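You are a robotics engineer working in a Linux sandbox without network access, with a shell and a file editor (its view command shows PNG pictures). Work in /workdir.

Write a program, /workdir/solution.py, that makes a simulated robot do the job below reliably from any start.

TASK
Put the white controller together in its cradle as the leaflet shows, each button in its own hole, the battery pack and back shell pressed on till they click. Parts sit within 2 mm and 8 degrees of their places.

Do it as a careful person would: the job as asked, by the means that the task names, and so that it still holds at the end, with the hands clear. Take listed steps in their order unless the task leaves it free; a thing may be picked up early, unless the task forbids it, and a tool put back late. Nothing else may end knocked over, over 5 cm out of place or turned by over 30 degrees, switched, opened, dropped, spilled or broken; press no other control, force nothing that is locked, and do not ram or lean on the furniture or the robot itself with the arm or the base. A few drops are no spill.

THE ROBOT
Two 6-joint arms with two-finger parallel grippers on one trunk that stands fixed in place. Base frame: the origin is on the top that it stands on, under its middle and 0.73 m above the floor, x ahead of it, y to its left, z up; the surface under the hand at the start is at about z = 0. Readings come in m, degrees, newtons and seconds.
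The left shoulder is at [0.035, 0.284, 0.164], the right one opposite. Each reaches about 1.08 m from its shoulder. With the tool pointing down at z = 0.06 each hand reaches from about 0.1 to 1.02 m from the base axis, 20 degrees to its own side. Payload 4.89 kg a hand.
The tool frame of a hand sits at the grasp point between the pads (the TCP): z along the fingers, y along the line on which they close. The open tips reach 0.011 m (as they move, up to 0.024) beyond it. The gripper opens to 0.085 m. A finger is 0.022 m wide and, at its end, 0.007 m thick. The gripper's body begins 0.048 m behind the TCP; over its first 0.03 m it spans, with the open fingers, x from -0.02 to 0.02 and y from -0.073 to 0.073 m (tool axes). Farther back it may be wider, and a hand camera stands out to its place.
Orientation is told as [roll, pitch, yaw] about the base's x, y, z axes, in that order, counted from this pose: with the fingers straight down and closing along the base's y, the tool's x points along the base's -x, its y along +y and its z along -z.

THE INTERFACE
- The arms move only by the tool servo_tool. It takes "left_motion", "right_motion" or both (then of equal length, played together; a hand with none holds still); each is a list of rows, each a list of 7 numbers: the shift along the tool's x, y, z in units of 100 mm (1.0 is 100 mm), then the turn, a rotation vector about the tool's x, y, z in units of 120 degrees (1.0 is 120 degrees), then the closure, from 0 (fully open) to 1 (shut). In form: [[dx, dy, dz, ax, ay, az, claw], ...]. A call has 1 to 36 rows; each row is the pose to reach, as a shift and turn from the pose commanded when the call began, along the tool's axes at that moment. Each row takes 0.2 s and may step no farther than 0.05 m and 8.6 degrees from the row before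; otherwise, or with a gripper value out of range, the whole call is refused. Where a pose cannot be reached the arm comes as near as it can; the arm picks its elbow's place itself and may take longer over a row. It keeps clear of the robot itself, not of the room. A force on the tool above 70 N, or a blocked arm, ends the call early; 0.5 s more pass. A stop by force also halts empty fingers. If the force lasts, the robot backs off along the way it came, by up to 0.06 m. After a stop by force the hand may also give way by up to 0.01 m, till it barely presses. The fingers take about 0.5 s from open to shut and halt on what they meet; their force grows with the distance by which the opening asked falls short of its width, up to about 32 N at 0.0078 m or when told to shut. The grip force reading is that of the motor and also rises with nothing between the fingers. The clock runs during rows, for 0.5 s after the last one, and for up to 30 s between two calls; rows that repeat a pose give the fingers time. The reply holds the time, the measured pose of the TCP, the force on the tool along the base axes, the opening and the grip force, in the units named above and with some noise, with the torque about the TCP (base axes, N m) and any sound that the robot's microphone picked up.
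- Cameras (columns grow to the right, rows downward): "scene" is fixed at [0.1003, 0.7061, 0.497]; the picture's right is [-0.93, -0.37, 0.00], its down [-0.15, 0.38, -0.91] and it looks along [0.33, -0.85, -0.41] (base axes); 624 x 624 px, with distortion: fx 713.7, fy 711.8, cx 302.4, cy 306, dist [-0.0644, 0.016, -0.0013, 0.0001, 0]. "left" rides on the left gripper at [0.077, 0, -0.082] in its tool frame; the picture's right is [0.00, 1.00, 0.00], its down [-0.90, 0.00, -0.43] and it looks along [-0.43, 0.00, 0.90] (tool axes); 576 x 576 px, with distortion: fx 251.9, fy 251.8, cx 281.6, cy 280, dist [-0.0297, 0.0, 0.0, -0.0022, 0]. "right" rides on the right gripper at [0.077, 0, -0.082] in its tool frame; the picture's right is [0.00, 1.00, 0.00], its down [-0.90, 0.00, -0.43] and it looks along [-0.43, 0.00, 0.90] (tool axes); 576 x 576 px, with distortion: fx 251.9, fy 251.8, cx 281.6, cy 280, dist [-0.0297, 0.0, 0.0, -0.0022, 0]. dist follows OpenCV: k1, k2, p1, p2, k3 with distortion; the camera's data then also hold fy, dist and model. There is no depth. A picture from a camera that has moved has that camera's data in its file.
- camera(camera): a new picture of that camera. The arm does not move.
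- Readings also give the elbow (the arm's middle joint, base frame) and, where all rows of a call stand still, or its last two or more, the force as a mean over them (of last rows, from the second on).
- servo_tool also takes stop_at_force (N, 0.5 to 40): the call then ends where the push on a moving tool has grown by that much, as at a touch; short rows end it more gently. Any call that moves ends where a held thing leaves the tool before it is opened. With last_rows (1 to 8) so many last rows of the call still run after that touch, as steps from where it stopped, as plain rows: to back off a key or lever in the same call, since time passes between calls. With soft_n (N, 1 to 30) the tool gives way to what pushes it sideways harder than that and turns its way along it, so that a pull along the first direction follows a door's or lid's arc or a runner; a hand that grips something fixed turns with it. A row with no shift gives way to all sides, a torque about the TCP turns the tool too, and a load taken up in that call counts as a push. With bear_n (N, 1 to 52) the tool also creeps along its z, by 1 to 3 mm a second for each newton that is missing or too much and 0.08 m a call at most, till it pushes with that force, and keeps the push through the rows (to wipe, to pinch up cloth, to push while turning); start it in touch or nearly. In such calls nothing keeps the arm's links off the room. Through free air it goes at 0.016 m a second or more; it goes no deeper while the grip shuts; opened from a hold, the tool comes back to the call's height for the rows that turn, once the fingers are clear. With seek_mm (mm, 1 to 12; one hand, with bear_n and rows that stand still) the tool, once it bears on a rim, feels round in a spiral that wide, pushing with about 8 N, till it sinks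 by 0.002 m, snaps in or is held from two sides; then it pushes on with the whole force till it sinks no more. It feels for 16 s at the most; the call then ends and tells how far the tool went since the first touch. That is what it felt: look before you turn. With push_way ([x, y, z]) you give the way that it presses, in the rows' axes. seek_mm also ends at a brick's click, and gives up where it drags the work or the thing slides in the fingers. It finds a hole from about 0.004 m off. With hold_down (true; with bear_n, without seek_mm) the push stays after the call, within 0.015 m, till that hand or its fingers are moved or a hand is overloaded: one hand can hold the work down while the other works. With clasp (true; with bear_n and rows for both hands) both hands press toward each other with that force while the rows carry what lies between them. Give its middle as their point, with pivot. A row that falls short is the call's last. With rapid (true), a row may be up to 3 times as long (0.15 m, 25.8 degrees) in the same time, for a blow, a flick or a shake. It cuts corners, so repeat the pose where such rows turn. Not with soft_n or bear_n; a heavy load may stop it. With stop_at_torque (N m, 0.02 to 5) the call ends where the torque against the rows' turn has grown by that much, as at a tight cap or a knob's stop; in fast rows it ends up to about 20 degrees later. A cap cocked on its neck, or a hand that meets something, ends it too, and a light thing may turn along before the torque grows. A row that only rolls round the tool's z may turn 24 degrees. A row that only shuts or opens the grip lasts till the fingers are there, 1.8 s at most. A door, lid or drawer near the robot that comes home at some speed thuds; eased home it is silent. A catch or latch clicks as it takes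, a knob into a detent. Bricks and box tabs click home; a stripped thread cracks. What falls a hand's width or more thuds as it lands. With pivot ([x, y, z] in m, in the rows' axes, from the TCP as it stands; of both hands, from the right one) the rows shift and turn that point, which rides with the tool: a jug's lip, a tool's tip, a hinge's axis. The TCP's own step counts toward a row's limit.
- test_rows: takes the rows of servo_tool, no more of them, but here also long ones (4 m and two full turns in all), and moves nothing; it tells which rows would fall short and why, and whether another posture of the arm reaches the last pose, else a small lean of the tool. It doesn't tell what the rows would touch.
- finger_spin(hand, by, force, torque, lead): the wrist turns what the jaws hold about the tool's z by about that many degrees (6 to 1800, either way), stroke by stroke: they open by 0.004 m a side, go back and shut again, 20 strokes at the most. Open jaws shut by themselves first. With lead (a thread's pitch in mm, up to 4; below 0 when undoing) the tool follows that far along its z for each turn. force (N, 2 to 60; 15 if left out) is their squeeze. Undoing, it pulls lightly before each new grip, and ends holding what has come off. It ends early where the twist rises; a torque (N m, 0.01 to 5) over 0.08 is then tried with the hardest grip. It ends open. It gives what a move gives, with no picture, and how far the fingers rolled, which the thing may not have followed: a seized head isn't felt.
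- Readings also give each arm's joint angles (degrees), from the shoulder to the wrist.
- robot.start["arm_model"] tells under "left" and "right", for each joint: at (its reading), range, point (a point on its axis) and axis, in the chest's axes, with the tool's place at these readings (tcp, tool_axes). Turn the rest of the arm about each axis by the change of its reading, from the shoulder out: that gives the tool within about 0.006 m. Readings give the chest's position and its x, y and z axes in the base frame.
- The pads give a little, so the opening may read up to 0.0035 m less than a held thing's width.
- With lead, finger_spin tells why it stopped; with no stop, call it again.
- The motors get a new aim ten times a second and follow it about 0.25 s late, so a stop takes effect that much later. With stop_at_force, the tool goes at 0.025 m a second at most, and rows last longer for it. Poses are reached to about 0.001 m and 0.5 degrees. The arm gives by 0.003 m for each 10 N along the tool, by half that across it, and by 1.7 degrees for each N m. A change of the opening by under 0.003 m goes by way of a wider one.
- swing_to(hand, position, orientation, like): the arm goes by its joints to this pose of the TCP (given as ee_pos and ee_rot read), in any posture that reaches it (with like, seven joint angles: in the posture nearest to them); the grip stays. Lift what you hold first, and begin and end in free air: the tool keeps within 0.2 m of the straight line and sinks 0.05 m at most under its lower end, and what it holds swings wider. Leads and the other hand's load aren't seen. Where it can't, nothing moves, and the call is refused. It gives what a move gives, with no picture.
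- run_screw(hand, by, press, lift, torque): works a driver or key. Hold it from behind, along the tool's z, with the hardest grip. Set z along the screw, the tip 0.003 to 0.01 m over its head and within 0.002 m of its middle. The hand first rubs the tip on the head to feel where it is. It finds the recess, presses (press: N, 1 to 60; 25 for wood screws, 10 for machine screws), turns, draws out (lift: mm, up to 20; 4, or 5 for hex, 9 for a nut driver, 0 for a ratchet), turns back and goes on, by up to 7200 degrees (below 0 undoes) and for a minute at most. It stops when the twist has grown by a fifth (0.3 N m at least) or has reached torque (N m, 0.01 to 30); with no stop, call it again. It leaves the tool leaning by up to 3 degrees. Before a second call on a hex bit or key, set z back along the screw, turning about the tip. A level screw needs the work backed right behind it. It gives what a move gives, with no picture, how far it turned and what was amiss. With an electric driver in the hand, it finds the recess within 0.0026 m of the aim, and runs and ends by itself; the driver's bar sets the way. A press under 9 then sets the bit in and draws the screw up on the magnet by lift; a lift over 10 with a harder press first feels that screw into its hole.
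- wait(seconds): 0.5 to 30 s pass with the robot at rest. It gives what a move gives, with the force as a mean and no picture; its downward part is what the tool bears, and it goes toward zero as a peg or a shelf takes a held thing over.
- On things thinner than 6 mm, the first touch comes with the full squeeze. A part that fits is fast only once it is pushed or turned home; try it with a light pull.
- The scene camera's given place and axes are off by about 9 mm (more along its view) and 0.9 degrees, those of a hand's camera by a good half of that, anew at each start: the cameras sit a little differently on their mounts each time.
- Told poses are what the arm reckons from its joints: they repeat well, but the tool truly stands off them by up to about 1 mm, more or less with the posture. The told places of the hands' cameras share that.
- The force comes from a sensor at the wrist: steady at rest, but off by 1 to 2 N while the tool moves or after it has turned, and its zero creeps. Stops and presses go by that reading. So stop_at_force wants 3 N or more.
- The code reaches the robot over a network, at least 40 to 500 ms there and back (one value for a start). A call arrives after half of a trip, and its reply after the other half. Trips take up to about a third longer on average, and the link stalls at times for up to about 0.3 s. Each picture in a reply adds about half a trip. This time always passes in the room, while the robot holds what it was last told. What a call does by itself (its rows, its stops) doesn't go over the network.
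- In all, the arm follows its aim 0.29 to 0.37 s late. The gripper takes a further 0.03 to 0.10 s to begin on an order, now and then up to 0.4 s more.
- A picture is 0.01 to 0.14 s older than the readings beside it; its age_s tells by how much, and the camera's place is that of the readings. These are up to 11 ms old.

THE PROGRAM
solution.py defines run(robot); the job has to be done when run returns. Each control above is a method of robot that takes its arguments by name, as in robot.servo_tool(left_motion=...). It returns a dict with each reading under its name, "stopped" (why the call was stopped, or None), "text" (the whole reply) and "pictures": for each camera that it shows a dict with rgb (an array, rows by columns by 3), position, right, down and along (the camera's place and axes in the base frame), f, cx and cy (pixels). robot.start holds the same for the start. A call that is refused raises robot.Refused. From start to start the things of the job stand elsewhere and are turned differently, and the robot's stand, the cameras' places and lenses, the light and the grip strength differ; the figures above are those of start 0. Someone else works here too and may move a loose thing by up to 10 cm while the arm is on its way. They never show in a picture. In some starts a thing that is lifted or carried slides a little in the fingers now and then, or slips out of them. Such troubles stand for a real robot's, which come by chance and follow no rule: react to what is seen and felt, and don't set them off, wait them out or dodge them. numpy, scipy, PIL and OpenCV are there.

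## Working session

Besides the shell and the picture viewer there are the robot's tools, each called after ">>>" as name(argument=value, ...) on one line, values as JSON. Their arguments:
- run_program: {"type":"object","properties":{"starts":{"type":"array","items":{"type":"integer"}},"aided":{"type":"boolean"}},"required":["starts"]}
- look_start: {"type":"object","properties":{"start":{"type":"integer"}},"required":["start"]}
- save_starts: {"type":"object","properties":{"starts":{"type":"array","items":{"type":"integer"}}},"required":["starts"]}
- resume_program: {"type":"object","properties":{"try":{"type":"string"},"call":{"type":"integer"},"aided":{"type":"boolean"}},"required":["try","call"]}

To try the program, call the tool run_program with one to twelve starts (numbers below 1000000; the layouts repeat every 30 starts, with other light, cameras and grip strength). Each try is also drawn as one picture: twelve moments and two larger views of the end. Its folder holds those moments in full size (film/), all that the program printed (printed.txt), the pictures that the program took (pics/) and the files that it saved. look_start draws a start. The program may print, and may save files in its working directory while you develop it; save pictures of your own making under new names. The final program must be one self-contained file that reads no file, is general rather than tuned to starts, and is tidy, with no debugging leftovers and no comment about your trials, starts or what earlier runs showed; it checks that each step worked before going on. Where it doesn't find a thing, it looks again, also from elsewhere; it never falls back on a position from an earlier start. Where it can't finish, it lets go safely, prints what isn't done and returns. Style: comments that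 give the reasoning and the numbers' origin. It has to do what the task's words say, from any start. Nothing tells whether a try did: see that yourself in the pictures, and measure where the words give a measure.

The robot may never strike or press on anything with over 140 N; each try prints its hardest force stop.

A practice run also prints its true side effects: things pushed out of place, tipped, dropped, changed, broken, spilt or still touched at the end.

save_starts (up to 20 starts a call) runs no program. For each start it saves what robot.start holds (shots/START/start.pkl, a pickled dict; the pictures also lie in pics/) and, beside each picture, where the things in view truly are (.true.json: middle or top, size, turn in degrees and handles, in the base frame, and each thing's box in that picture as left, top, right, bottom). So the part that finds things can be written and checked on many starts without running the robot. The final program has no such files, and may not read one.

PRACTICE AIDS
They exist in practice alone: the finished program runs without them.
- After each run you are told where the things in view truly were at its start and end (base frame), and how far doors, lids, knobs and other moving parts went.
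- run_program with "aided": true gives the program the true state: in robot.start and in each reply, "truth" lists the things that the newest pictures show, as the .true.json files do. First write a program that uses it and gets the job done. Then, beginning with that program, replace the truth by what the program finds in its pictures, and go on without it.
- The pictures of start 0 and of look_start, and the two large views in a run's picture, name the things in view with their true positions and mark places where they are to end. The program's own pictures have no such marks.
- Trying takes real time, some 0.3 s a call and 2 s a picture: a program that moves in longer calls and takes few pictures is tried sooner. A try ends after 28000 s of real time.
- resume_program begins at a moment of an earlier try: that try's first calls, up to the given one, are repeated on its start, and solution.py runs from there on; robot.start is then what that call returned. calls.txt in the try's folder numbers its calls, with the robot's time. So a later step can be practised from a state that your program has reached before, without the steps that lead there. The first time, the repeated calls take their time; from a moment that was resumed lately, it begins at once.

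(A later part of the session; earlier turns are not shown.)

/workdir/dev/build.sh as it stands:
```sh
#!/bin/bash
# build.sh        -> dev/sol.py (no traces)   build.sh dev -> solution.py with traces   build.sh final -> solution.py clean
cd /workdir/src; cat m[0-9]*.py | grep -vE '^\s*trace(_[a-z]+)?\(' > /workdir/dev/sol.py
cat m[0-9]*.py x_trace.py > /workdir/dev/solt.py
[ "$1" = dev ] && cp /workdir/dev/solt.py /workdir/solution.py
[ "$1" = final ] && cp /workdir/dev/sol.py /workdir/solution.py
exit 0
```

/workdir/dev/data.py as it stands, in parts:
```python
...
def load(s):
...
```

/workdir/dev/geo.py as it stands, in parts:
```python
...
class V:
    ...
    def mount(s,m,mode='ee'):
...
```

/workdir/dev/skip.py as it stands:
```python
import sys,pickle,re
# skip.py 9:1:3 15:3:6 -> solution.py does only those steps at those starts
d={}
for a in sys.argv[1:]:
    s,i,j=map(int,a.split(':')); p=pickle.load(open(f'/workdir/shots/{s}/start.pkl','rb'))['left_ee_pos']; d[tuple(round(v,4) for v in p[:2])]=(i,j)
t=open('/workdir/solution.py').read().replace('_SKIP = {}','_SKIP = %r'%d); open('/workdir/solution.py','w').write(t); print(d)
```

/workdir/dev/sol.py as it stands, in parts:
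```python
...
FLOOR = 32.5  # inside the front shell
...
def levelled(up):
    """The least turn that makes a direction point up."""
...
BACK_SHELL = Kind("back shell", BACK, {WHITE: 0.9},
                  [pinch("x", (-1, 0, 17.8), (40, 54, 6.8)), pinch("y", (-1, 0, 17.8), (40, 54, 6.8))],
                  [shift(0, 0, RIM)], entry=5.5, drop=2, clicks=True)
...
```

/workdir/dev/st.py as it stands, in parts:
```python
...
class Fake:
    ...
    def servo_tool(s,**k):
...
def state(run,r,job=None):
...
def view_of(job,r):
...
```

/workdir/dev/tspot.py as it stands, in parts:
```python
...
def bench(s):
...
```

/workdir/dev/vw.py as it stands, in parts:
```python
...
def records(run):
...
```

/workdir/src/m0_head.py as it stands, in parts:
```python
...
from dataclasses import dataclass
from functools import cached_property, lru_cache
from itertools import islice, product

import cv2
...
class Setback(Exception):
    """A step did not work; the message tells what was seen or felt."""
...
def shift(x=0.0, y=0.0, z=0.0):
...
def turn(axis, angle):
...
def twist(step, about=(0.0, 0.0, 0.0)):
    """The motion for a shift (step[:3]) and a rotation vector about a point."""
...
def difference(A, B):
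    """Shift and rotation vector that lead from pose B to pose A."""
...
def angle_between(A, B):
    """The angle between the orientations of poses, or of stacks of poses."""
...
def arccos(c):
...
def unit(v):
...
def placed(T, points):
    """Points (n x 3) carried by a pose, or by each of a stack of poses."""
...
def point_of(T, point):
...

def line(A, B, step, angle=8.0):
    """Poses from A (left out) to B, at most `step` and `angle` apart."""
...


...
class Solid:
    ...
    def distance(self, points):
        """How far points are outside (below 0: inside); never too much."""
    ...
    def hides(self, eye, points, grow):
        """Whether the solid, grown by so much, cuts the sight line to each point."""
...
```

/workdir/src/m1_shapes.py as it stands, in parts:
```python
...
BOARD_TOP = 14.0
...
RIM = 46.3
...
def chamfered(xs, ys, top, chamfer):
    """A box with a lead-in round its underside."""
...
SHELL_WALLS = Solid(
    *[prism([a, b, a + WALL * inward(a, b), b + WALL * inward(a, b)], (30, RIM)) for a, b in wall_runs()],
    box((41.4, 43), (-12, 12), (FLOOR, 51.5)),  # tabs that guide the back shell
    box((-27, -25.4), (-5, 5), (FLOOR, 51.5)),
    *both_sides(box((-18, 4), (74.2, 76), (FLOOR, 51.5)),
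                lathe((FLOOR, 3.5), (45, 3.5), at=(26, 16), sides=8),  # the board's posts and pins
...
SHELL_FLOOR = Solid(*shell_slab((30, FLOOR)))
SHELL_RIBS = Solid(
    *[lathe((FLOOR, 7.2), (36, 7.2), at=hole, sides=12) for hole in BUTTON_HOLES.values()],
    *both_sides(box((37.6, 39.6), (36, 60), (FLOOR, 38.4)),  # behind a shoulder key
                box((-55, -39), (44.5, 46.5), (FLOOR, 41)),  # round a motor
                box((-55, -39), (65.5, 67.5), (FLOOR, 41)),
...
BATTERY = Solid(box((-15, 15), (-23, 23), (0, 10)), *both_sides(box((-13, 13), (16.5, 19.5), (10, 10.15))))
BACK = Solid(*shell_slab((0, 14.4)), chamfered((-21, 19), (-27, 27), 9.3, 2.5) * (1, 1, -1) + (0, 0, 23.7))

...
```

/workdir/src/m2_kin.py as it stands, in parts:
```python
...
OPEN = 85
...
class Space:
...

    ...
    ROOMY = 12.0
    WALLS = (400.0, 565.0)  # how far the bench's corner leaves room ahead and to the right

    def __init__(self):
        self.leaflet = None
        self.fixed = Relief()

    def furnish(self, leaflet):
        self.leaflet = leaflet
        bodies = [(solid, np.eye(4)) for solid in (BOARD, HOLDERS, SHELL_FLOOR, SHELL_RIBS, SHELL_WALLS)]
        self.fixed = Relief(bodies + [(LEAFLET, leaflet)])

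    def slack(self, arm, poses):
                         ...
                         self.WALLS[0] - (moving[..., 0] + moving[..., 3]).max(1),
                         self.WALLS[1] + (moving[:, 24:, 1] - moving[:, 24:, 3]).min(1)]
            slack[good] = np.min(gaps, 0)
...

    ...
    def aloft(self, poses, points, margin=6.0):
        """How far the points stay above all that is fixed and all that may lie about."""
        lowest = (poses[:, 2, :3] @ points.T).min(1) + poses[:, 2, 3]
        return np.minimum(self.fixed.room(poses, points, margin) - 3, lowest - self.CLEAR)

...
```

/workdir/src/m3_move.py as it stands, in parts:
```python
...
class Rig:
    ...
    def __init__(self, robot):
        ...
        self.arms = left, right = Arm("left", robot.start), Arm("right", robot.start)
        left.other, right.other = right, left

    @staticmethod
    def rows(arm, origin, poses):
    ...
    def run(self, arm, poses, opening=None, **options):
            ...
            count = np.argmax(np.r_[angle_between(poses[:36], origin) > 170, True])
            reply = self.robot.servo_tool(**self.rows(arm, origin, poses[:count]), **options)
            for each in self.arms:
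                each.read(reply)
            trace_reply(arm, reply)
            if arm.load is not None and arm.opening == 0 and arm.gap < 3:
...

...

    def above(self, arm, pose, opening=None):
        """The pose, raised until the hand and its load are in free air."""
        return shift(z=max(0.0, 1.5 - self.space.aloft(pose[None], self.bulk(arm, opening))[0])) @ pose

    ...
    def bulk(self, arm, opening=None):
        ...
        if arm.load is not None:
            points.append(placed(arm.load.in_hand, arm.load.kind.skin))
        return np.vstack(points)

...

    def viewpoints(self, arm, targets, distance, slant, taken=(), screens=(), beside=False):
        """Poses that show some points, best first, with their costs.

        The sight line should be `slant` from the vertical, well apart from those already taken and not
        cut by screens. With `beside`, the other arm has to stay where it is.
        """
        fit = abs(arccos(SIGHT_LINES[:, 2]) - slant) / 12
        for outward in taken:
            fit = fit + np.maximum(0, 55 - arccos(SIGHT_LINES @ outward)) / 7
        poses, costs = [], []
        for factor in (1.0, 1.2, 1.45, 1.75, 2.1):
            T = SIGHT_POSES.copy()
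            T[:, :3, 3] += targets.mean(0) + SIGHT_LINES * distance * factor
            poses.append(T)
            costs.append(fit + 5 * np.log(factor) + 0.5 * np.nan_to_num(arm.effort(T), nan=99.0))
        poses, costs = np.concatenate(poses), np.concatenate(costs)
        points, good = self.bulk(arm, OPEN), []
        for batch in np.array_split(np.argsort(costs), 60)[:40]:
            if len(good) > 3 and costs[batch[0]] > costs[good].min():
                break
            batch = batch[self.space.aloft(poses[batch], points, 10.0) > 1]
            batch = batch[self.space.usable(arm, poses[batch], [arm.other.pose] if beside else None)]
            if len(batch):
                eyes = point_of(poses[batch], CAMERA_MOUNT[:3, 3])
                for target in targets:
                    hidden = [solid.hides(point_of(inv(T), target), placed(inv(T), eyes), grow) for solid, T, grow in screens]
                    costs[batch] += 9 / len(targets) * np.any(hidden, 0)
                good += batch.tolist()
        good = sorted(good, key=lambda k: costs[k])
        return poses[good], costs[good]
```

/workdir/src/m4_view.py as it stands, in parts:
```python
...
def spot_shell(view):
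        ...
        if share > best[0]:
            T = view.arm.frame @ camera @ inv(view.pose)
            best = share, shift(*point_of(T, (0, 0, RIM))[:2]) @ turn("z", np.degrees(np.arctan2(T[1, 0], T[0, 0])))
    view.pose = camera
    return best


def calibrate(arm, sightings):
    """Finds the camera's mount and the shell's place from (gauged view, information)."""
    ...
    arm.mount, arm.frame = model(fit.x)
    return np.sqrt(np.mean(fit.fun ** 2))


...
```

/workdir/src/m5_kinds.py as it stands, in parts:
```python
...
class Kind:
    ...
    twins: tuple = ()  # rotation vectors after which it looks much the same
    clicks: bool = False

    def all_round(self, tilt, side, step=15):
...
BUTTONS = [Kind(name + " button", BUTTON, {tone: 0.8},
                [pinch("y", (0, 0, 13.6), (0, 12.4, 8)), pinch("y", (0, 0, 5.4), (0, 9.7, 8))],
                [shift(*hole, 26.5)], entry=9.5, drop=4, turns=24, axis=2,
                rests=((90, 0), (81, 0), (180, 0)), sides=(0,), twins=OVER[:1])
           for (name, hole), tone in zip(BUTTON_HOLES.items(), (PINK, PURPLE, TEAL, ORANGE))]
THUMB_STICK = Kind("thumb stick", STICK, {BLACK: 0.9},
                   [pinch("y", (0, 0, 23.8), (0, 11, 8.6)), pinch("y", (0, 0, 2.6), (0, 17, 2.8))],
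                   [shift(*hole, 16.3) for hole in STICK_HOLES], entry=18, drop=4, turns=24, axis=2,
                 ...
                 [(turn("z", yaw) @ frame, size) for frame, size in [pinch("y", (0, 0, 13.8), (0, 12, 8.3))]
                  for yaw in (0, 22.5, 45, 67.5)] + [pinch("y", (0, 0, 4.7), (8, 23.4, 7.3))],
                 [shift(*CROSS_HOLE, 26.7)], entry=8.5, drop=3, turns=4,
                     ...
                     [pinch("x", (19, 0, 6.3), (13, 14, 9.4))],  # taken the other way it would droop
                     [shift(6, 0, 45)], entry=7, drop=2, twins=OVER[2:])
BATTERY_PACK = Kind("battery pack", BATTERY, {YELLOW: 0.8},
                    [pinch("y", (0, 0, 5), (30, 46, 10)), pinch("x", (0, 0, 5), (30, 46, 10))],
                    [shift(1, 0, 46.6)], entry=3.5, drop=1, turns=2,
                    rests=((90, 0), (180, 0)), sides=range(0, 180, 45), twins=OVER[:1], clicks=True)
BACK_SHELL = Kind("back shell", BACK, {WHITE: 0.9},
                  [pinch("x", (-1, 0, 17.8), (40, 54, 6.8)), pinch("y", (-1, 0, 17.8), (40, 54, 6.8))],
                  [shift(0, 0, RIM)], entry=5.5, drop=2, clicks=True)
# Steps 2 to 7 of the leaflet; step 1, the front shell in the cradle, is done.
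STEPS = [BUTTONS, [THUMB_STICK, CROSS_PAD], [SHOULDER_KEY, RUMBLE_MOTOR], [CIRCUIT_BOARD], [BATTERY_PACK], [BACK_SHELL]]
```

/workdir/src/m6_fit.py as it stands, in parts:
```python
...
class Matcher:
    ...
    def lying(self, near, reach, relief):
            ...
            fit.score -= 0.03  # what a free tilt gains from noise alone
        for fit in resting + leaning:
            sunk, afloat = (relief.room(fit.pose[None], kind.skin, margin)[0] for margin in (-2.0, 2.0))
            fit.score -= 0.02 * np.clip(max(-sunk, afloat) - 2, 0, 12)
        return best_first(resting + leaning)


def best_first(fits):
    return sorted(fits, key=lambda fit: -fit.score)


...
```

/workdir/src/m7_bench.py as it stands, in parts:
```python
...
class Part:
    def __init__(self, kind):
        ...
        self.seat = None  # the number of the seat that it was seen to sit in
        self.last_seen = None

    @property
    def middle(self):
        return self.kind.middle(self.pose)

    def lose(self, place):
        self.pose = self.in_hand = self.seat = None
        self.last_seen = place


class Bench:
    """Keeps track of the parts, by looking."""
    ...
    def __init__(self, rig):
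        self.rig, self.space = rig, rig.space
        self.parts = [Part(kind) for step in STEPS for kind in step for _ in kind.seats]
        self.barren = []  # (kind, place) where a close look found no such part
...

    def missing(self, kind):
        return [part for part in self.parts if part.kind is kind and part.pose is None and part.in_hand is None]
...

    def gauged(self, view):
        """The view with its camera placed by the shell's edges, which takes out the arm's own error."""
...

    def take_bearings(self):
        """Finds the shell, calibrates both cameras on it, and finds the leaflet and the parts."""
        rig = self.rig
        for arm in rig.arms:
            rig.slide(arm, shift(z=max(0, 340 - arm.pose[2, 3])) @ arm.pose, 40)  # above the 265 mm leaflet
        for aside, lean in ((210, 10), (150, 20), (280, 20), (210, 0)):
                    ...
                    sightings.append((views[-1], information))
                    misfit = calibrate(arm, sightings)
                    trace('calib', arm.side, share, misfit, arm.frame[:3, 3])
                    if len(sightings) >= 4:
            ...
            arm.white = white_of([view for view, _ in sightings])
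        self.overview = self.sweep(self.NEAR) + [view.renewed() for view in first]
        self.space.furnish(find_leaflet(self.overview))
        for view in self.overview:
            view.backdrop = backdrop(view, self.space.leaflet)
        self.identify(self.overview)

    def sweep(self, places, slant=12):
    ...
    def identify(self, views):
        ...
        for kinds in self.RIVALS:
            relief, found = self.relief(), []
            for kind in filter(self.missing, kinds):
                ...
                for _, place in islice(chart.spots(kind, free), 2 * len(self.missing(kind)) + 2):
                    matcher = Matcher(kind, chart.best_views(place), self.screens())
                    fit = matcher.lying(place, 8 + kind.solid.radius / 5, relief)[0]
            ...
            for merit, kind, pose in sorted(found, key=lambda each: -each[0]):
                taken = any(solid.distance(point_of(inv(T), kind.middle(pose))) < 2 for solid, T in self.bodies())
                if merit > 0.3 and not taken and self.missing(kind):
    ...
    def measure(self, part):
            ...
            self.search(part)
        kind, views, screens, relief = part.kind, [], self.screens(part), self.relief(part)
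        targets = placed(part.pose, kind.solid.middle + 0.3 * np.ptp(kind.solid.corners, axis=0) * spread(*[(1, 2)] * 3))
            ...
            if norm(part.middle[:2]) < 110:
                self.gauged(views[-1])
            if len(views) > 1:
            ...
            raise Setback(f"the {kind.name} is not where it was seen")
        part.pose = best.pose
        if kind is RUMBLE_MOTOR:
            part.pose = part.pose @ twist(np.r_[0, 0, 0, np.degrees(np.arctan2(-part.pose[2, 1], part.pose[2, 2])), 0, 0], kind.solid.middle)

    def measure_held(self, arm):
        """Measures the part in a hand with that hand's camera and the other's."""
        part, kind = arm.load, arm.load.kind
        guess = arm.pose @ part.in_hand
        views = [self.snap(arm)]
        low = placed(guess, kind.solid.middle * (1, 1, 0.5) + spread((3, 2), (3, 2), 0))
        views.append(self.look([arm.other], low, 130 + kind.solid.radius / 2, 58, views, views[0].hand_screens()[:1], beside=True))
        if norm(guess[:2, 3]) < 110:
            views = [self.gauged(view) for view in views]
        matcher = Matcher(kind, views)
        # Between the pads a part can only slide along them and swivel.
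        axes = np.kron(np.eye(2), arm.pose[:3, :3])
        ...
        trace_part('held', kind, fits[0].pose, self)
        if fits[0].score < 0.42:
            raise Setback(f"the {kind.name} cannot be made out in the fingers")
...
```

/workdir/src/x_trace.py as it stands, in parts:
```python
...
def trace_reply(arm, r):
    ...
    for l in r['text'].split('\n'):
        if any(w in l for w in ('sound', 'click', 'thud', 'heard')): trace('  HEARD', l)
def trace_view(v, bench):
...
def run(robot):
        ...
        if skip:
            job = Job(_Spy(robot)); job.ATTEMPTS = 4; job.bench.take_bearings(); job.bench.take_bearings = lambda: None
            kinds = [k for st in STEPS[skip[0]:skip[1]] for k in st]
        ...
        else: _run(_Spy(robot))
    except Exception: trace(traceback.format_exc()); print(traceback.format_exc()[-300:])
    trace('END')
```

```bash
cd /workdir; cat > dev/ed.py <<'E'
def ed(f,*pairs):
    p='/workdir/src/'+f; s=open(p).read()
    for a,b in zip(pairs[::2],pairs[1::2]):
        assert s.count(a)==1,(f,s.count(a),a)
        s=s.replace(a,b)
    open(p,'w').write(s)
def between(f,a,b,new):
    p='/workdir/src/'+f; s=open(p).read(); assert s.count(a)==1,(f,a); i=s.index(a); j=len(s) if b is None else s.index(b,i)
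    open(p,'w').write(s[:i]+new+s[j:])
E
cd dev; python3 - <<'E'
from ed import *
ed('m0_head.py','from functools import cached_property, lru_cache\n','from functools import cached_property, lru_cache\nfrom heapq import merge\n',
'def line(A, B, step','''def flattened(T, height):
    """The shift and turn in the table's plane that move a point at this height as T does."""
    return shift(*point_of(T, (0, 0, height))[:2]) @ turn("z", np.degrees(np.arctan2(T[1, 0], T[0, 0])))


def line(A, B, step''')
ed('m1_shapes.py','chamfered((-21, 19), (-27, 27)','chamfered((-21, 19), (-28, 28)')
ed('m2_kin.py','WALLS = (400.0, 565.0)','WALLS = (400.0, 620.0)','(moving[:, 24:, 1] - moving[:, 24:, 3])','(moving[..., 1] - moving[..., 3])',
'''        self.fixed = Relief()

''','''        self.fixed = Relief()
        self.parts = []
        self.skyline, self.skyline_of = None, None

''',
'''        self.fixed = Relief(bodies + [(LEAFLET, leaflet)])
''','''        self.fixed, self.skyline_of = Relief(bodies + [(LEAFLET, leaflet)]), None

    def bodies(self, but=()):
        return [(part.kind.solid, part.pose) for part in self.parts if part not in but and part.pose is not None]

    def relief(self, *but):
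        return Relief(self.bodies(but), self.fixed)

    def screens(self, *but):
        """All that may hide something, as (solid, pose, grown by)."""
        fixed = [(solid, np.eye(4), -0.3) for solid in (BOARD, HOLDERS, SHELL_FLOOR, SHELL_RIBS, SHELL_WALLS)]
        return fixed + [(LEAFLET, self.leaflet, -1.0)] + [(solid, T, 0.0) for solid, T in self.bodies(but)]
''',
'''        """How far the points stay above all that is fixed and all that may lie about."""
''','''        """How far the points stay above all that is known and all that may lie about."""
        tall = [(solid, T) for solid, T in self.bodies() if placed(T, solid.corners)[:, 2].max() > self.CLEAR - 3]
        if self.skyline_of != (key := [T.tobytes() for _, T in tall]):
            self.skyline, self.skyline_of = Relief(tall, self.fixed), key
''','self.fixed.room(poses, points, margin) - 3,','self.skyline.room(poses, points, margin) - 4,')
ed('m3_move.py','''        left.other, right.other = right, left
''','''        left.other, right.other = right, left
        self.clicks = 0  # catches heard to snap shut, less those heard to pop open
''',
'''            reply = self.robot.servo_tool(**self.rows(arm, origin, poses[:count]), **options)
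''','''            reply = self.robot.servo_tool(**self.rows(arm, origin, poses[:count]), **options)
            heard = "".join(text for text in reply["text"].splitlines() if text.startswith("heard"))
            self.clicks += ("snap" in heard or "click" in heard) - ("pop" in heard)
''',
'''    def above(self, arm, pose, opening=None):
        """The pose, raised until the hand and its load are in free air."""
        return shift(z=max(0.0, 1.5 - self''','''    def trim(self, arm, goal):
        """The servo rounds its aim to a mm; asking again gets the nearest place that it can reach."""
        for _ in range(3):
            if abs(arm.pose[:2, 3] - goal[:2, 3]).max() > 0.55:
                self.run(arm, [goal, goal])

    def above(self, arm, pose, opening=None):
        """The pose, raised until the hand and its load are in free air."""
        return shift(z=max(0.0, 1.5 - self''',
'''            points.append(placed(arm.load.in_hand, arm.load.kind.skin))
''','''            # It may swivel between the pads on the way.
            points += [placed(twist([0, 0, 0, 0, swivel, 0], (0, 0, tip_reach(arm.gap))) @ arm.load.in_hand, arm.load.kind.skin)
                       for swivel in (-6, 6)]
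''')
between('m3_move.py','    def viewpoints(',None,'''    def viewpoints(self, arm, targets, distance, slant, taken=(), screens=(), beside=False):
        """Yields (cost, arm, pose) that show some points, the best first and each unlike those before.

        The sight line should be `slant` from the vertical, well apart from those already taken and not
        cut by screens. With `beside`, there must be room for the other arm where it is.
        """
        fit = abs(arccos(SIGHT_LINES[:, 2]) - slant) / 12 + arm.foreign(targets[0])
        for outward in taken:
            fit = fit + np.maximum(0, 55 - arccos(SIGHT_LINES @ outward)) / 7
        poses, costs = [], []
        for factor in (1.0, 1.2, 1.45, 1.75, 2.1):
            T = SIGHT_POSES.copy()
            T[:, :3, 3] += targets.mean(0) + SIGHT_LINES * distance * factor
            poses.append(T)
            costs.append(fit + 5 * np.log(factor) + 0.5 * np.nan_to_num(arm.effort(T), nan=99.0))
        poses, costs = np.concatenate(poses), np.concatenate(costs)
        points, waiting, given = self.bulk(arm, OPEN), [], []
        for batch in np.array_split(np.argsort(costs), 60)[:40]:
            bound = costs[batch[-1]]  # no later pose is cheaper
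            batch = batch[self.space.aloft(poses[batch], points, 10.0) > 1]
            batch = batch[self.space.usable(arm, poses[batch], [arm.other.pose] if beside else None)]
            if len(batch):
                eyes = point_of(poses[batch], CAMERA_MOUNT[:3, 3])
                for target in targets:
                    hidden = [solid.hides(point_of(inv(T), target), placed(inv(T), eyes), grow) for solid, T, grow in screens]
                    costs[batch] += 9 / len(targets) * np.any(hidden, 0)
                costs[batch] += np.maximum(0, 35 - self.space.slack(arm, poses[batch])) / 15
            waiting = sorted([*waiting, *batch], key=lambda k: costs[k])
            while waiting and costs[waiting[0]] <= bound:
                k = waiting.pop(0)
                if all(angle_between(poses[k], T) + norm(poses[k, :3, 3] - T[:3, 3]) / 2 > 40 for T in given):
                    given.append(poses[k])
                    yield costs[k], arm, poses[k]

    def aim(self, arms, targets, distance, slant, eyes=(), screens=(), beside=False):
        """Brings the better placed arm's camera to bear, from another side than the given eyes; gives that arm or None."""
        targets = np.atleast_2d(targets).astype(float)
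        taken = [unit(eye - targets.mean(0)) for eye in eyes]
        options = [self.viewpoints(arm, targets, distance, slant, taken, screens, beside) for arm in arms]
        for tried, (_, arm, T) in enumerate(islice(merge(*options, key=lambda option: option[0]), 8)):
            if not beside:
                there = self.travel(arm, T, OPEN)
            elif not (there := self.go(arm, T, OPEN)) and tried >= 3:  # the other arm steps aside and comes back
                stood = arm.other.pose
                there = self.travel(arm, T, OPEN)
                there &= self.travel(arm.other, stood) and norm(difference(arm.pose, T)) < 10
            if there:
                return arm
        return None
''')
ed('m4_view.py','''            T = view.arm.frame @ camera @ inv(view.pose)
            best = share, shift(*point_of(T, (0, 0, RIM))[:2]) @ turn("z", np.degrees(np.arctan2(T[1, 0], T[0, 0])))
''','''            best = share, flattened(view.arm.frame @ camera @ inv(view.pose), RIM)
''','''    return np.sqrt(np.mean(fit.fun ** 2))
''','')
ed('m5_kinds.py','(PINK, PURPLE, TEAL, ORANGE))]','(TEAL, PINK, ORANGE, PURPLE))]',
'pinch("y", (0, 0, 5.4), (0, 9.7, 8))],','pinch("y", (0, 0, 5.4), (0, 9.7, 8)),\n                 pinch("z", (0, 0, 8.8), (4, 4, 17.6))],',
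'pinch("y", (0, 0, 2.6), (0, 17, 2.8))],','pinch("y", (0, 0, 2.6), (0, 17, 2.8)),\n                    pinch("z", (0, 0, 14.05), (7, 7, 28.1))],',
' + [pinch("y", (0, 0, 4.7), (8, 23.4, 7.3))],','\n                 + [pinch("y", (0, 0, 4.7), (8, 23.4, 7.3)), pinch("z", (0, 0, 9), (7, 7, 18))],',
'[shift(6, 0, 45)]','[shift(6, 0, 45.5)]','[shift(1, 0, 46.6)]','[shift(0, 0, 47.5)]',
'[pinch("x", (-1, 0, 17.8), (40, 54, 6.8)), pinch("y", (-1, 0, 17.8), (40, 54, 6.8))]','[pinch(axis, (-1, 0, 17.8), (40, 56, 6.8)) for axis in "xy"]',
'[pinch("y", (0, 0, 5), (30, 46, 10)), pinch("x", (0, 0, 5), (30, 46, 10))]','[pinch(axis, (0, 0, 5), (30, 46, 10)) for axis in "xy"]',
'    clicks: bool = False\n','    presses: tuple = ()  # points on its top on which it is pressed till it clicks\n',
'twins=OVER[:1], clicks=True)','twins=OVER[:1],\n                    presses=((0, 0, 10), (0, 12, 10), (0, -12, 10)))',
'entry=5.5, drop=2, clicks=True)','entry=5.5, drop=2,\n                  presses=((-5, 0, 23.7), (-7, 58, 14.4), (-7, -58, 14.4), (34, 0, 14.4)))')
ed('m6_fit.py','''        for fit in resting + leaning:
            sunk, afloat = (relief.room(fit.pose[None], kind.skin, margin)[0] for margin in (-2.0, 2.0))
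            fit.score -= 0.02 * np.clip(max(-sunk, afloat) - 2, 0, 12)
        return best_first(resting + leaning)
''','''        for fit in resting + leaning:
            if min(kind.apart(fit.pose, seat)[0] for seat in kind.seats) > kind.entry:  # the relief has no holes
                sunk, afloat = (relief.room(fit.pose[None], kind.skin, margin)[0] for margin in (-2.0, 2.0))
                fit.score -= 0.02 * np.clip(max(-sunk, afloat) - 2, 0, 12)
        # In or over a seat too little of it shows for the overlay.
        seated = [self.refine(shift(z=kind.entry * share) @ seat, (5, 4, 3, 2.5, 2), springs(3.0, 4.0, 4.0))
                  for seat in kind.seats if norm(kind.middle(seat) - near) < reach + kind.entry for share in (0, 0.4, 0.8)]
        return best_first(resting + leaning + seated)
''')
f='m7_bench.py'
ed(f,'''        self.last_seen = None
''','''        self.last_seen = None
        self.clicked = False
        self.moves = self.setbacks = 0
        self.tried = []  # (arm, tool pose) with which it was taken before
''')
between(f,'        self.parts = [Part(kind)','    def missing(','''        self.parts = self.space.parts = [Part(kind) for step in STEPS for kind in step for _ in kind.seats]
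        self.barren = []  # (kind, place) where a close look found no such part

''')
between(f,'    def gauged(','    def take_bearings','''    def gauge(self, view, slack=1.0):
        """Places a view's camera by the shell's edges, which takes out the arm's own error; False if they don't fit."""
        held = [(arm.load.kind.solid, arm.pose @ arm.load.in_hand, 3.0) for arm in self.rig.arms if arm.load]
        share, _ = gauge(view, slack, held + [(solid, T, 1.0) for solid, T in self.space.bodies()])
        trace('gauged', view.arm.side, share, point_of(view.pose @ inv(inv(view.arm.frame) @ view.told @ view.arm.mount), (0, 0, 45)) - (0, 0, 45))
        if share < 0.6:
            view.reckon()
        return share >= 0.6

    def look(self, arms, targets, distance, slant, views=(), screens=()):
        """A picture of some points, from another side than the given views."""
        arm = self.rig.aim(arms, targets, distance, slant, [view.eye for view in views], screens)
        if arm is None:
            raise Setback("no camera can be brought to look at ({:.0f}, {:.0f})".format(*np.ravel(targets)))
        return self.snap(arm)

''')
ed(f,'misfit = calibrate(arm, sightings)','calibrate(arm, sightings)','share, misfit, arm.frame','share, arm.frame',
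'''        self.overview = self.sweep(self.NEAR) + [view.renewed() for view in first]
        self.space.furnish(find_leaflet(self.overview))
        for view in self.overview:
            view.backdrop = backdrop(view, self.space.leaflet)
        self.identify(self.overview)
''','''        views = self.sweep(self.NEAR) + [view.renewed() for view in first]
        self.space.furnish(find_leaflet(views))
        for view in views:
            view.backdrop = backdrop(view, self.space.leaflet)
        self.identify(views)
''','relief, found = self.relief(), []','relief, found = self.space.relief(), []','chart.best_views(place), self.screens())','chart.best_views(place), self.space.screens())',
'< 2 for solid, T in self.bodies())','< 2 for solid, T in self.space.bodies())',
'self.screens(part), self.relief(part)','self.space.screens(part), self.space.relief(part)','self.gauged(views[-1])','self.gauge(views[-1])',
'''        rig = self.rig
        for arm in rig.arms:
''','''        rig = self.rig
        for arm in rig.arms:
''')
between(f,'    def measure_held(','        matcher = Matcher(kind, views)\n','''    def measure_held(self, arm):
        """Measures the part in a hand with that hand's camera and the other's; False if it cannot be made out."""
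        part, kind = arm.load, arm.load.kind
        low = placed(arm.pose @ part.in_hand, kind.solid.middle * (1, 1, 0.5) + spread((3, 2), (3, 2), 0))
        self.rig.aim([arm.other], low, 130 + kind.solid.radius / 2, 58, [point_of(arm.pose, arm.mount[:3, 3])],
                     [(arm.hand.in_sight, arm.pose, 1.5)], beside=True)
        guess, views = arm.pose @ part.in_hand, [self.snap(arm), self.snap(arm.other)]
        if norm(guess[:2, 3]) < 90 and not any([self.gauge(view) or self.gauge(view, 4.0) for view in views]):
            return False
''')
between(f,'''        if fits[0].score < 0.42:''',None,'''        if fits[0].score > 0.42:
            part.in_hand = inv(arm.pose) @ fits[0].pose
        return fits[0].score > 0.42

    def check(self, part, views):
        """Notes whether a part that should be in a seat is there in these views."""
        kind = part.kind
        matcher = Matcher(kind, views, self.space.screens(part))
        fit = matcher.refine(part.pose, (5, 4, 3, 2.5, 2), springs(3.0, 3.0, 0.1 if kind is CROSS_PAD else 3.0))
        trace_part('check score %.2f doubt %.2f agree %.2f' % (fit.score, fit.doubt, matcher.agreement(fit.pose)), kind, fit.pose, self)
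        part.seat = None
        if fit.score > 0.45 and matcher.agreement(fit.pose) > 0.3:
            part.found(fit.pose)

    def review(self):
        """Looks whether the loose work board has slid, and whether what is seated and in sight still is."""
        middle, arms = (-10, 0, 40), self.rig.arms
        first = self.look(arms, middle, 150, 30)
        camera = first.pose
        if self.gauge(first, 24.0):
            slid = flattened(camera @ inv(first.pose), RIM)
        else:
            wide = self.look(arms, middle, 280, 5)
            share, frame = spot_shell(wide)
            slid = flattened(inv(wide.arm.frame) @ frame, RIM) if share > 0.62 else np.eye(4)
        if norm(difference(slid, np.eye(4))) > 1.2:
            trace('BOARD SLID', difference(slid, np.eye(4)))
            for arm in arms:
                arm.frame = arm.frame @ slid
            self.space.furnish(inv(slid) @ self.space.leaflet)
            first = self.look(arms, middle, 150, 30)
            self.gauge(first)
        views = [first, self.look(arms, middle, 150, 30, [first])]
        self.gauge(views[1])
        for part in self.parts:
            if part.seat is not None:
                points = placed(part.pose, part.kind.skin)
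                if all(view.shows(points, self.space.screens(part)).mean() > 0.15 for view in views):
                    self.check(part, views)
''')
between(f,'        part.pose = best.pose\n','    def measure_held','        part.found(best.pose)\n\n')
ed(f,'''    def lose(self, place):''','''    def found(self, pose):
        """Notes a measured pose, and its seat if it is in one: the task's 2 mm and 8 degrees, less what pictures may err."""
        if self.kind is RUMBLE_MOTOR:
            pose = pose @ twist(np.r_[0, 0, 0, np.degrees(np.arctan2(-pose[2, 1], pose[2, 2])), 0, 0], MOTOR.middle)
        misses = [self.kind.apart(pose, seat) for seat in self.kind.seats]
        self.pose = pose
        self.seat = next((k for k, (distance, angle) in enumerate(misses) if distance < 1.6 and angle < 6), None)
        trace('JUDGE', self.kind.name, self.seat, min(misses))

    def lose(self, place):''')
ed('x_trace.py',"('sound', 'click', 'thud', 'heard')","('heard', 'leant', 'hardest', 'left the', 'out of reach')")
E
cat > /workdir/src/m8_job.py <<'E'


# ------------------------------------------------------------------------ planning

@dataclass
class Stance:
    """Where a hand stands to take or to let go a part, and how wide its fingers may open there."""

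    cost: float
    arm: Arm = None
    tool: np.ndarray = None
    opening: float = 0.0
    width: float = 0.0


@dataclass
class Site:
    """Poses of a part that are all as good, what stands round them, and how the hand may meet it there."""

    poses: np.ndarray
    relief: Relief
    lean: float = 56.0
    drop: float = 0.0  # how far above them it may be let go
    seat: int = None
    tried: tuple = ()  # (arm, tool pose) that are better not used again


class Planner:
    """Chooses grips, and places to put parts."""

    # From roomy to tight: the gap beside an open finger, the margin round it, and what that costs.
    FITS = ((6.0, 2.0, 0.0), (3.5, 1.0, 0.8), (2.0, 0.5, 2.5))
    LEEWAY = 1.5  # a part sits in the fingers about this near to where it was planned

    def __init__(self, rig):
        self.arms, self.space = rig.arms, rig.space

    def stances(self, arm, grip, site, limit=np.inf, leeway=0.0):
        """The best stance at a site for each of a grip's tool poses; it may be higher by the leeway."""
        best = [Stance(np.inf)] * len(grip.tools)
        first = site.poses @ grip.tools[0]
        lean = arccos(-first[:, 2, 2])
        costs = (lean / 18) ** 1.5 + 8 * abs(first[:, 2, 1])
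        for each, tool in site.tried:
            costs += (each is arm) * (0.7 + 2.0 * (angle_between(first, tool) < 25))
        ks = np.flatnonzero((lean < site.lean + 4 * leeway) & (costs < limit))
        ks = ks[self.space.usable(arm, first[ks])]
        costs[ks] += 0.3 * arm.effort(first[ks])
        if leeway:  # it was just measured in the hand; turning away would call for measuring again
            costs += 0.5 * (angle_between(first, arm.pose) > 10)
        for k in ks[np.argsort(costs[ks])]:
            tools = site.poses[k] @ grip.tools
            for gap, margin, price in self.FITS:
                js = np.flatnonzero([stance.cost > costs[k] + price for stance in best])
                shut, wide = gripper(round(grip.width)), gripper(round(grip.width + 2 * gap))
                raised = np.zeros(len(tools))
                for points, aside, under in ((wide.fingers.corners, margin, 0.7), (wide.finger_points, margin, 0.7),
                                             (shut.finger_points, margin, 0.7), (wide.body_points, 6.0, 3.0)):
                    raised[js] = np.maximum(raised[js], under - site.relief.room(tools[js], points, aside))
                    js = js[raised[js] <= site.drop + leeway]
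                for j in js:
                    cost = costs[k] + price + 0.8 * raised[j]
                    if cost < best[j].cost:
                        best[j] = Stance(cost, arm, shift(z=raised[j]) @ tools[j], grip.width + 2 * gap, grip.width)
        return best

    @staticmethod
    def free_places(part, relief):
        """On each half of the work board, a new place to stand a part with room for the hand round it."""
        radius, height = part.kind.solid.radius, relief.height[::8, ::8]
        on_board = np.zeros(height.shape, np.uint8)
        xy = np.stack(np.indices(height.shape), -1) * 8 * Relief.CELL + Relief.LOW
        inside = -BOARD.distance(np.dstack([xy, 0 * height]) * (1, 1, 0) + (0, 0, 7)) if False else np.minimum(xy - BOARD.corners[0, :2], BOARD.corners[-1, :2] - xy).min(-1)
        room = cv2.distanceTransform((height < BOARD_TOP + 0.1).astype(np.uint8), cv2.DIST_L2, 5) * 8 * Relief.CELL
        for side in (1, -1):
            merit = np.minimum(room - radius, 35) - 0.1 * norm(xy - (0, 190 * side), axis=-1)
            merit[(inside < min(radius + 15, 70)) | (room < radius) | (xy[..., 1] * side < 100)] = -np.inf
            merit -= 30 * (norm(xy - part.last_seen[:2], axis=-1) < 40)
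            if merit.max() > -np.inf:
                yield xy.reshape(-1, 2)[merit.argmax()]

    def sites(self, part, pose, relief, due):
        """Yields where to take a part, as lists of sites: to a seat, else upright onto the board, else any way."""
        kind = part.kind
        if due:
            filled = [other.seat for other in self.space.parts if other.kind is kind and other is not part]
            yield [Site(T @ kind.alike, relief, 26.0, kind.drop, k) for k, T in enumerate(kind.seats) if k not in filled]
        places = list(self.free_places(part, relief))
        as_it_is = kind.all_round(1, 0, 30) @ turn("y", -1) @ shift(*-pose[:3, 3]) @ pose
        for k, turned in enumerate([*(kind.all_round(*rest, 30) for rest in [(0, 0), *kind.rests[:2]]), as_it_is]):
            turned = ((turned @ shift(*-kind.solid.middle))[:, None] @ kind.alike).reshape(-1, 4, 4)
            height = BOARD_TOP - placed(turned[0], kind.solid.corners)[:, 2].min()
            yield [Site(shift(*place, height) @ turned, relief, drop=2.0 if k else 0.5) for place in places]

    def plan(self, part, due, without=()):
        """How to take a part so that it can be put where it is best wanted; None if there is no room for the fingers."""
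        relief = self.space.relief(part, *without)
        if self.covered(part, part.pose, relief):
            return None
        here = Site(part.pose @ part.kind.alike, relief, tried=part.tried)
        for sites in self.sites(part, part.pose, relief, due):
            least, choice = np.inf, None
            for arm, grip in product(sorted(self.arms, key=lambda arm: arm.foreign(part.middle)),
                                     sorted(part.kind.grips, key=lambda grip: grip.tools[0, 2, 2])):
                limit = least - arm.foreign(part.middle) - grip.costs[0]
                takes = self.stances(arm, grip, here, limit)
                limit -= min(take.cost for take in takes) if np.isfinite(limit) else 0
                for site in sites if any(take.arm for take in takes) else ():
                    for take, put, cost in zip(takes, self.stances(arm, grip, site, limit), grip.costs):
                        if take.cost + put.cost + cost + arm.foreign(part.middle) < least:
                            least, choice = take.cost + put.cost + cost + arm.foreign(part.middle), take
                            trace_plan(take, put, cost, site)
            if choice:
                return choice
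        return None

    def covered(self, part, pose, relief):
        """Whether another part would lie over this one in this pose."""
        points = placed(pose, part.kind.skin)
        over = relief.under(points, -1.0)
        return ((over > points[:, 2] + 3) & (over > self.space.fixed.under(points, 1.0))).sum() > 3

    def next_move(self, part):
        """The part to take and how: this one, or one that is in the way of it or of its seat."""
        others = [other for other in self.space.parts if other is not part and other.pose is not None]
        filled = [other.seat for other in others if other.kind is part.kind]
        for other in others:
            if other.seat is None or STEP_OF[other.kind] > STEP_OF[part.kind]:
                alone = Relief([(other.kind.solid, other.pose)]) if norm(other.middle[:2]) < 200 else None
                if alone and any(self.covered(part, T, alone) for k, T in enumerate(part.kind.seats) if k not in filled):
                    return other
        if self.plan(part, True):
            return part
        near = [other for other in others if other.seat is None
                and norm(other.middle - part.middle) < other.kind.solid.radius + part.kind.solid.radius + 25]
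        near.sort(key=lambda other: other.moves + norm(other.middle - part.middle) / 100)
        return next((other for other in near if self.plan(other, False)), None)

    def best_put(self, arm, sites):
        grip = Grip(arm.gap, inv(arm.load.in_hand)[None], [0.0])
        return min(((self.stances(arm, grip, site, leeway=self.LEEWAY)[0], site) for site in sites),
                   key=lambda pair: pair[0].cost, default=(Stance(np.inf), None))
E
```

```text
(no output)
```

```bash
cd /workdir/dev; git -C /workdir status >/dev/null 2>&1 || (cd /workdir/src && git init -q . ); mv ../src/m8_job.py ../src/m8_plan.py; python3 - <<'E'
from ed import *
f='m8_plan.py'
between(f,"        on_board = np.zeros","        room = cv2.dist",'''        xy = np.stack(np.indices(height.shape), -1) * 8 * Relief.CELL + Relief.LOW
        inside = np.minimum(xy - BOARD.corners[0, :2], BOARD.corners[-1, :2] - xy).min(-1)
''')
between(f,"        as_it_is =","            turned = ((",'''        as_it_is = np.array([turn("z", yaw) @ shift(*-pose[:3, 3]) @ pose for yaw in range(0, 360, 30)])
        rests = [kind.all_round(tilt, side, 30) for tilt, side in [(0, 0), *kind.rests] if tilt <= 90]
        for k, turned in enumerate([*rests, as_it_is]):
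''')
ed(f,'''        if self.covered(part, part.pose, relief):
            return None
''','''        points = placed(part.pose, part.kind.skin)
        over = relief.under(points, -1.0)
        if ((over > points[:, 2].max() + 3) & (over > self.space.fixed.under(points, 1.0))).sum() > 3:
            return None  # another part lies over it
''')
between(f,"    def covered(","    def best_put",'''    def neighbours(self, part):
        """The loose parts that may be in the way of the fingers, the nearest first."""
        gaps = {other: other.kind.solid.distance(placed(inv(other.pose) @ part.pose, part.kind.skin)).min()
                for other in self.space.parts if other is not part and other.pose is not None and other.seat is None}
        return sorted((other for other in gaps if gaps[other] < 25), key=gaps.get)

''')
ed('m7_bench.py','        self.pose = pose\n        self.seat = next','        self.pose, self.last_seen = pose, self.kind.middle(pose)\n        self.seat = next',
'''    def found(self''','''    @property
    def done(self):
        return self.seat is not None and (self.clicked or not self.kind.presses)

    @property
    def astray(self):
        """Whether it lies in the shell but in no seat."""
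        return self.seat is None and self.pose is not None and SHELL_FLOOR.distance(np.r_[self.middle[:2], FLOOR - 1]) < 0

    def found(self''')
ed('m3_move.py','''            reply = self.robot.servo_tool(**self.rows(arm, origin, poses[:count]), **options)
''','''            try:
                reply = self.robot.servo_tool(**self.rows(arm, origin, poses[:count]), **options)
            except self.robot.Refused as refusal:
                raise Setback(f"a move was refused: {refusal}") from refusal
''')
between('x_trace.py',"            job = Job(_Spy","    except Exception",'''            job = Job(_Spy(robot)); todo = [k for st in STEPS[skip[0]:skip[1]] for k in st]
            STEPS[:] = STEPS[skip[0]:skip[1]]; Job.SETBACKS = 4
            try: job.assemble()
            finally: job.withdraw()
        else: _run(_Spy(robot))
''')
E
cat > /workdir/src/m9_job.py <<'E'


# ------------------------------------------------------------------------ the job

class Job:
    SETBACKS, MOVES = 10, 14  # a part is given up after so many of either

    def __init__(self, robot):
        self.rig = Rig(robot)
        self.space = self.rig.space
        self.bench = Bench(self.rig)
        self.planner = Planner(self.rig)
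        self.in_doubt = False  # whether the shell has to be looked over before the next part is taken

    def take(self, part, stance):
        rig, arm, kind = self.rig, stance.arm, part.kind
        trace_plan()
        part.moves += 1
        part.tried.append((arm, stance.tool))
        if not rig.travel(arm, rig.above(arm, stance.tool, stance.opening), stance.opening, [stance.tool]):
            raise Setback(f"there is no free way to the {kind.name}")
        # It may have been moved meanwhile.
        matcher = Matcher(kind, [self.bench.snap(arm)], self.space.screens(part))
        fit = matcher.refine(part.pose, (5, 4, 3, 2), np.diag([0.1, 0.1, 1e4, 1e4, 1e4, 1e4]))
        moved = fit.pose[:2, 3] - part.pose[:2, 3]
        trace('recheck', 'score %.2f agree %.2f' % (fit.score, matcher.agreement(fit.pose)), moved)
        if matcher.agreement(fit.pose) < 0.1 or fit.score < 0.35 or norm(moved) > 2.5:
            raise Setback(f"the {kind.name} no longer lies as it did")
        short = rig.lower(arm, shift(*moved) @ stance.tool)
        if short > 2.5:
            raise Setback(f"the fingers met something {short:.0f} mm before the {kind.name}")
        rig.fingers(arm, 0)
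        trace('shut', arm.gap, stance.width, arm.force)
        if abs((gap := arm.gap) - stance.width) > 2.5:
            rig.fingers(arm, stance.opening)
            raise Setback(f"the fingers shut to {gap:.0f} mm, not on the {kind.name}'s {stance.width:.0f}")
        part.in_hand, part.pose, part.seat, arm.load = inv(arm.pose) @ fit.pose, None, None, part
        rig.rise(arm)

    def deliver(self, arm, due):
        """Puts the held part in its seat if the grip allows it and it is seen well, or else on the work board."""
        rig, part = self.rig, arm.load
        for sites in self.planner.sites(part, arm.pose @ part.in_hand, self.space.relief(), due):
            stance, site = self.planner.best_put(arm, sites)
            for _ in range(3):
                if not stance.arm or not rig.travel(arm, rig.above(arm, stance.tool), then=[stance.tool]):
                    trace('no put', site and site.seat, stance.cost)
                    break
                if not self.bench.measure_held(arm) and site.seat is not None:
                    break
                stance, _ = self.planner.best_put(arm, [site])
                if stance.arm and angle_between(stance.tool, arm.pose) < 12:
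                    return self.put(stance, site)
        raise Setback(f"there is no way to put the {part.kind.name} down")

    def put(self, stance, site):
        rig, arm, part = self.rig, stance.arm, stance.arm.load
        pose = site.poses[angle_between(site.poses, stance.tool @ part.in_hand).argmin()]
        clicks = rig.clicks
        rig.slide(arm, rig.above(arm, stance.tool))
        if site.seat is None:
            rig.lower(arm, stance.tool)
        else:
            self.insert(arm, stance.tool, pose)
        part.in_hand, part.pose, arm.load = None, pose, None
        rig.fingers(arm, stance.opening)
        rig.rise(arm)
        if site.seat is not None:
            rig.slide(arm, shift(z=15) @ arm.pose, opening=OPEN)
            views = [self.bench.snap(each) for each in (arm, arm.other)]
            for view in views:
                self.bench.gauge(view)
            self.bench.check(part, views)
            part.clicked = rig.clicks > clicks
            if part.kind.presses and part.kind.apart(part.pose, pose)[0] < 4:
                self.press(arm, part)

    def insert(self, arm, goal, seat):
        """Lowers the held part into its guides. After a setback it is aimed a little aside, each time another way."""
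        rig, part, kind = self.rig, arm.load, arm.load.kind
        aside = point_of(turn("z", 137 * part.setbacks), (0.7 * (part.setbacks > 1), 0, kind.entry + 2))
        over = shift(*aside) @ seat @ inv(part.in_hand)
        rig.lower(arm, over, 0.0)
        rig.trim(arm, over)
        for _ in range(3):  # at a stop the hand gives way along the lead-in, so it goes on from there
            start = arm.pose[2, 3] - goal[2, 3]
            short = rig.lower(arm, shift(z=-start) @ arm.pose, kind.entry + 1, 9.0)
            if short < 1.2 or short > start - 0.3:
                break
        height = (arm.pose @ part.in_hand)[2, 3] - seat[2, 3]
        if short > 1.2 and height > kind.drop:
            raise Setback(f"the {kind.name} stopped {height:.1f} mm above its seat")

    def press(self, arm, part):
        """Presses on a part with the shut fingers, harder and harder, till it has clicked."""
        rig, seat = self.rig, part.kind.seats[0]
        clicks = rig.clicks
        for spot in part.kind.presses:
            tool = levelled(-arm.pose[:3, 2]) @ arm.pose
            tool[:3, 3] = point_of(seat, spot) + (0, 0, tip_reach(0))
            if not rig.travel(arm, rig.above(arm, tool, 0), 0, [tool]):
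                continue
            rig.lower(arm, tool, 4.0, 4.0)
            for force in (8, 14, 22, 32) if part.kind is BACK_SHELL else (8, 14):
                rig.run(arm, [arm.pose] * 5, bear_n=force)
                trace('press', spot, force, arm.force, arm.pose[2, 3] - tool[2, 3], rig.clicks - clicks)
            rig.rise(arm)
        part.clicked |= rig.clicks > clicks
        rig.slide(arm, shift(z=15) @ arm.pose, opening=OPEN)
        views = [self.bench.snap(each) for each in (arm, arm.other)]
        for view in views:
            self.bench.gauge(view)
        self.bench.check(part, views)

    def due(self):
        """The parts that are left of the first step that is not finished."""
        left = [[part for part in self.bench.parts if part.kind in step and not part.done] for step in STEPS]
        return next(filter(None, left), [])

    def advance(self, part):
        """One move towards having a part in its seat: its own, or that of a part that is in the way."""
        self.bench.measure(part)
        if part.done:
            return
        for chosen in [part, *self.planner.neighbours(part)]:
            if chosen is not part:
                self.bench.measure(chosen)
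            if stance := self.planner.plan(chosen, chosen in self.due()):
                self.take(chosen, stance)
                return self.deliver(stance.arm, chosen in self.due())
        raise Setback(f"there is no room to take the {part.kind.name}")

    def regain(self):
        """Brings both hands into free air and notes what has left them; gives the arm that holds a part, if any."""
        for arm in self.rig.arms:
            if arm.load is not None and arm.gap < 3:
                arm.load.lose(arm.pose[:3, 3])
                arm.load = None
            self.rig.rise(arm)
        return next((arm for arm in self.rig.arms if arm.load), None)

    def assemble(self):
        self.bench.take_bearings()
        while due := self.due():
            # What lies askew in the shell comes first. A part that gives trouble waits for the others of its step.
            part = min([part for part in self.bench.parts if part.astray] + due, key=lambda part: part.setbacks // 2)
            try:
                if holder := self.regain():
                    part = holder.load
                    self.deliver(holder, part in due and part.setbacks % 4 != 3)
                elif self.in_doubt:
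                    self.in_doubt = False
                    trace('=== review')
                    self.bench.review()
                else:
                    trace('=== advance', part.kind.name)
                    self.advance(part)
                self.in_doubt |= all(part.done for part in due)
                if part.moves > self.MOVES:
                    raise Setback(f"the {part.kind.name} does not stay in its seat")
            except Setback as setback:
                trace('!!! SETBACK', setback)
                self.in_doubt = True
                part.setbacks += 1
                if part.setbacks > self.SETBACKS:
                    raise

    def withdraw(self):
        """Sets down what is still held, and takes both hands clear."""
        rig = self.rig
        for arm in rig.arms:
            if arm.load is not None:
                arm.load = None
                rig.lower(arm, shift(z=tip_reach(arm.gap) - arm.pose[2, 3]) @ arm.pose, force=3.0)
                rig.fingers(arm, arm.gap + 6)
            rig.rise(arm)
            rig.slide(arm, shift(z=20) @ arm.pose)
        for arm in rig.arms:
            rig.go(arm, arm.rests()[0], OPEN)


def run(robot):
    job = Job(robot)
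    for stage in (job.assemble, job.withdraw):
        try:
            stage()
        except Setback as setback:
            print(f"Stopped: {setback}.")
    left = [part.kind.name for part in job.bench.parts if not part.done]
    print("Not in place: " + ", ".join(left) if left else "The controller is put together.")
E
./build.sh dev; cat > t1.py <<'E'
from st import *
R=records('011_start9'); 
for n in (24,35):
    job=state('011_start9',R[n]); v=view_of(job,R[n]); job.bench.snap=lambda a:v
    L,Rr=job.rig.arms; t=time.time(); print(job.bench.measure_held(L), Rr.pose[:3,3], len(job.rig.robot.calls), time.time()-t)
job=state('011_start9',R[18])
for p in job.bench.parts:
    p.last_seen=p.middle; t=time.time(); s=job.planner.plan(p,True); print(p.kind.name,s and (s.arm.side,s.cost),[q.kind.name for q in job.planner.neighbours(p)],p.astray,time.time()-t)
job.withdraw()
E
python3 t1.py; python3 skip.py 9:1:3 14:1:3 15:3:6 19:3:6
```

```text
True [ 70.35 -27.69 169.29] 4 2.5331737995147705
True [-141.81   14.63  194.18] 5 2.118213653564453
teal button ('left', np.float64(0.2709951969386388)) [] False 1.25473952293396
pink button ('right', np.float64(1.133577329607038)) [] False 1.4859626293182373
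orange button ('left', np.float64(0.27383826399187744)) [] False 1.1720054149627686
purple button ('right', np.float64(0.48639277792393965)) ['circuit board'] False 1.2146258354187012
thumb stick ('left', np.float64(0.275014672972553)) [] False 2.1529271602630615
thumb stick ('left', np.float64(0.46963910922978197)) ['circuit board'] False 0.5018632411956787
cross pad ('left', np.float64(0.3246179750501182)) [] False 3.635373115539551
shoulder key ('right', np.float64(1.3299529818377842)) [] False 2.1904220581054688
shoulder key ('left', np.float64(1.5848130964744311)) [] False 0.6218125820159912
rumble motor ('left', np.float64(0.49017267445334045)) [] False 2.7212088108062744
rumble motor ('left', np.float64(0.5009095264596958)) [] False 1.2561554908752441
circuit board ('right', np.float64(0.47690906549630835)) ['thumb stick'] False 0.5399069786071777
battery pack ('right', np.float64(0.517744351405978)) [] False 1.2774567604064941
back shell ('right', np.float64(0.946276243487463)) [] False 2.8649227619171143
{(0.6574, 0.2496): (1, 3), (0.4942, 0.3825): (1, 3), (0.4757, 0.2972): (3, 6), (0.5632, 0.1979): (3, 6)}bash: git: command not found
```

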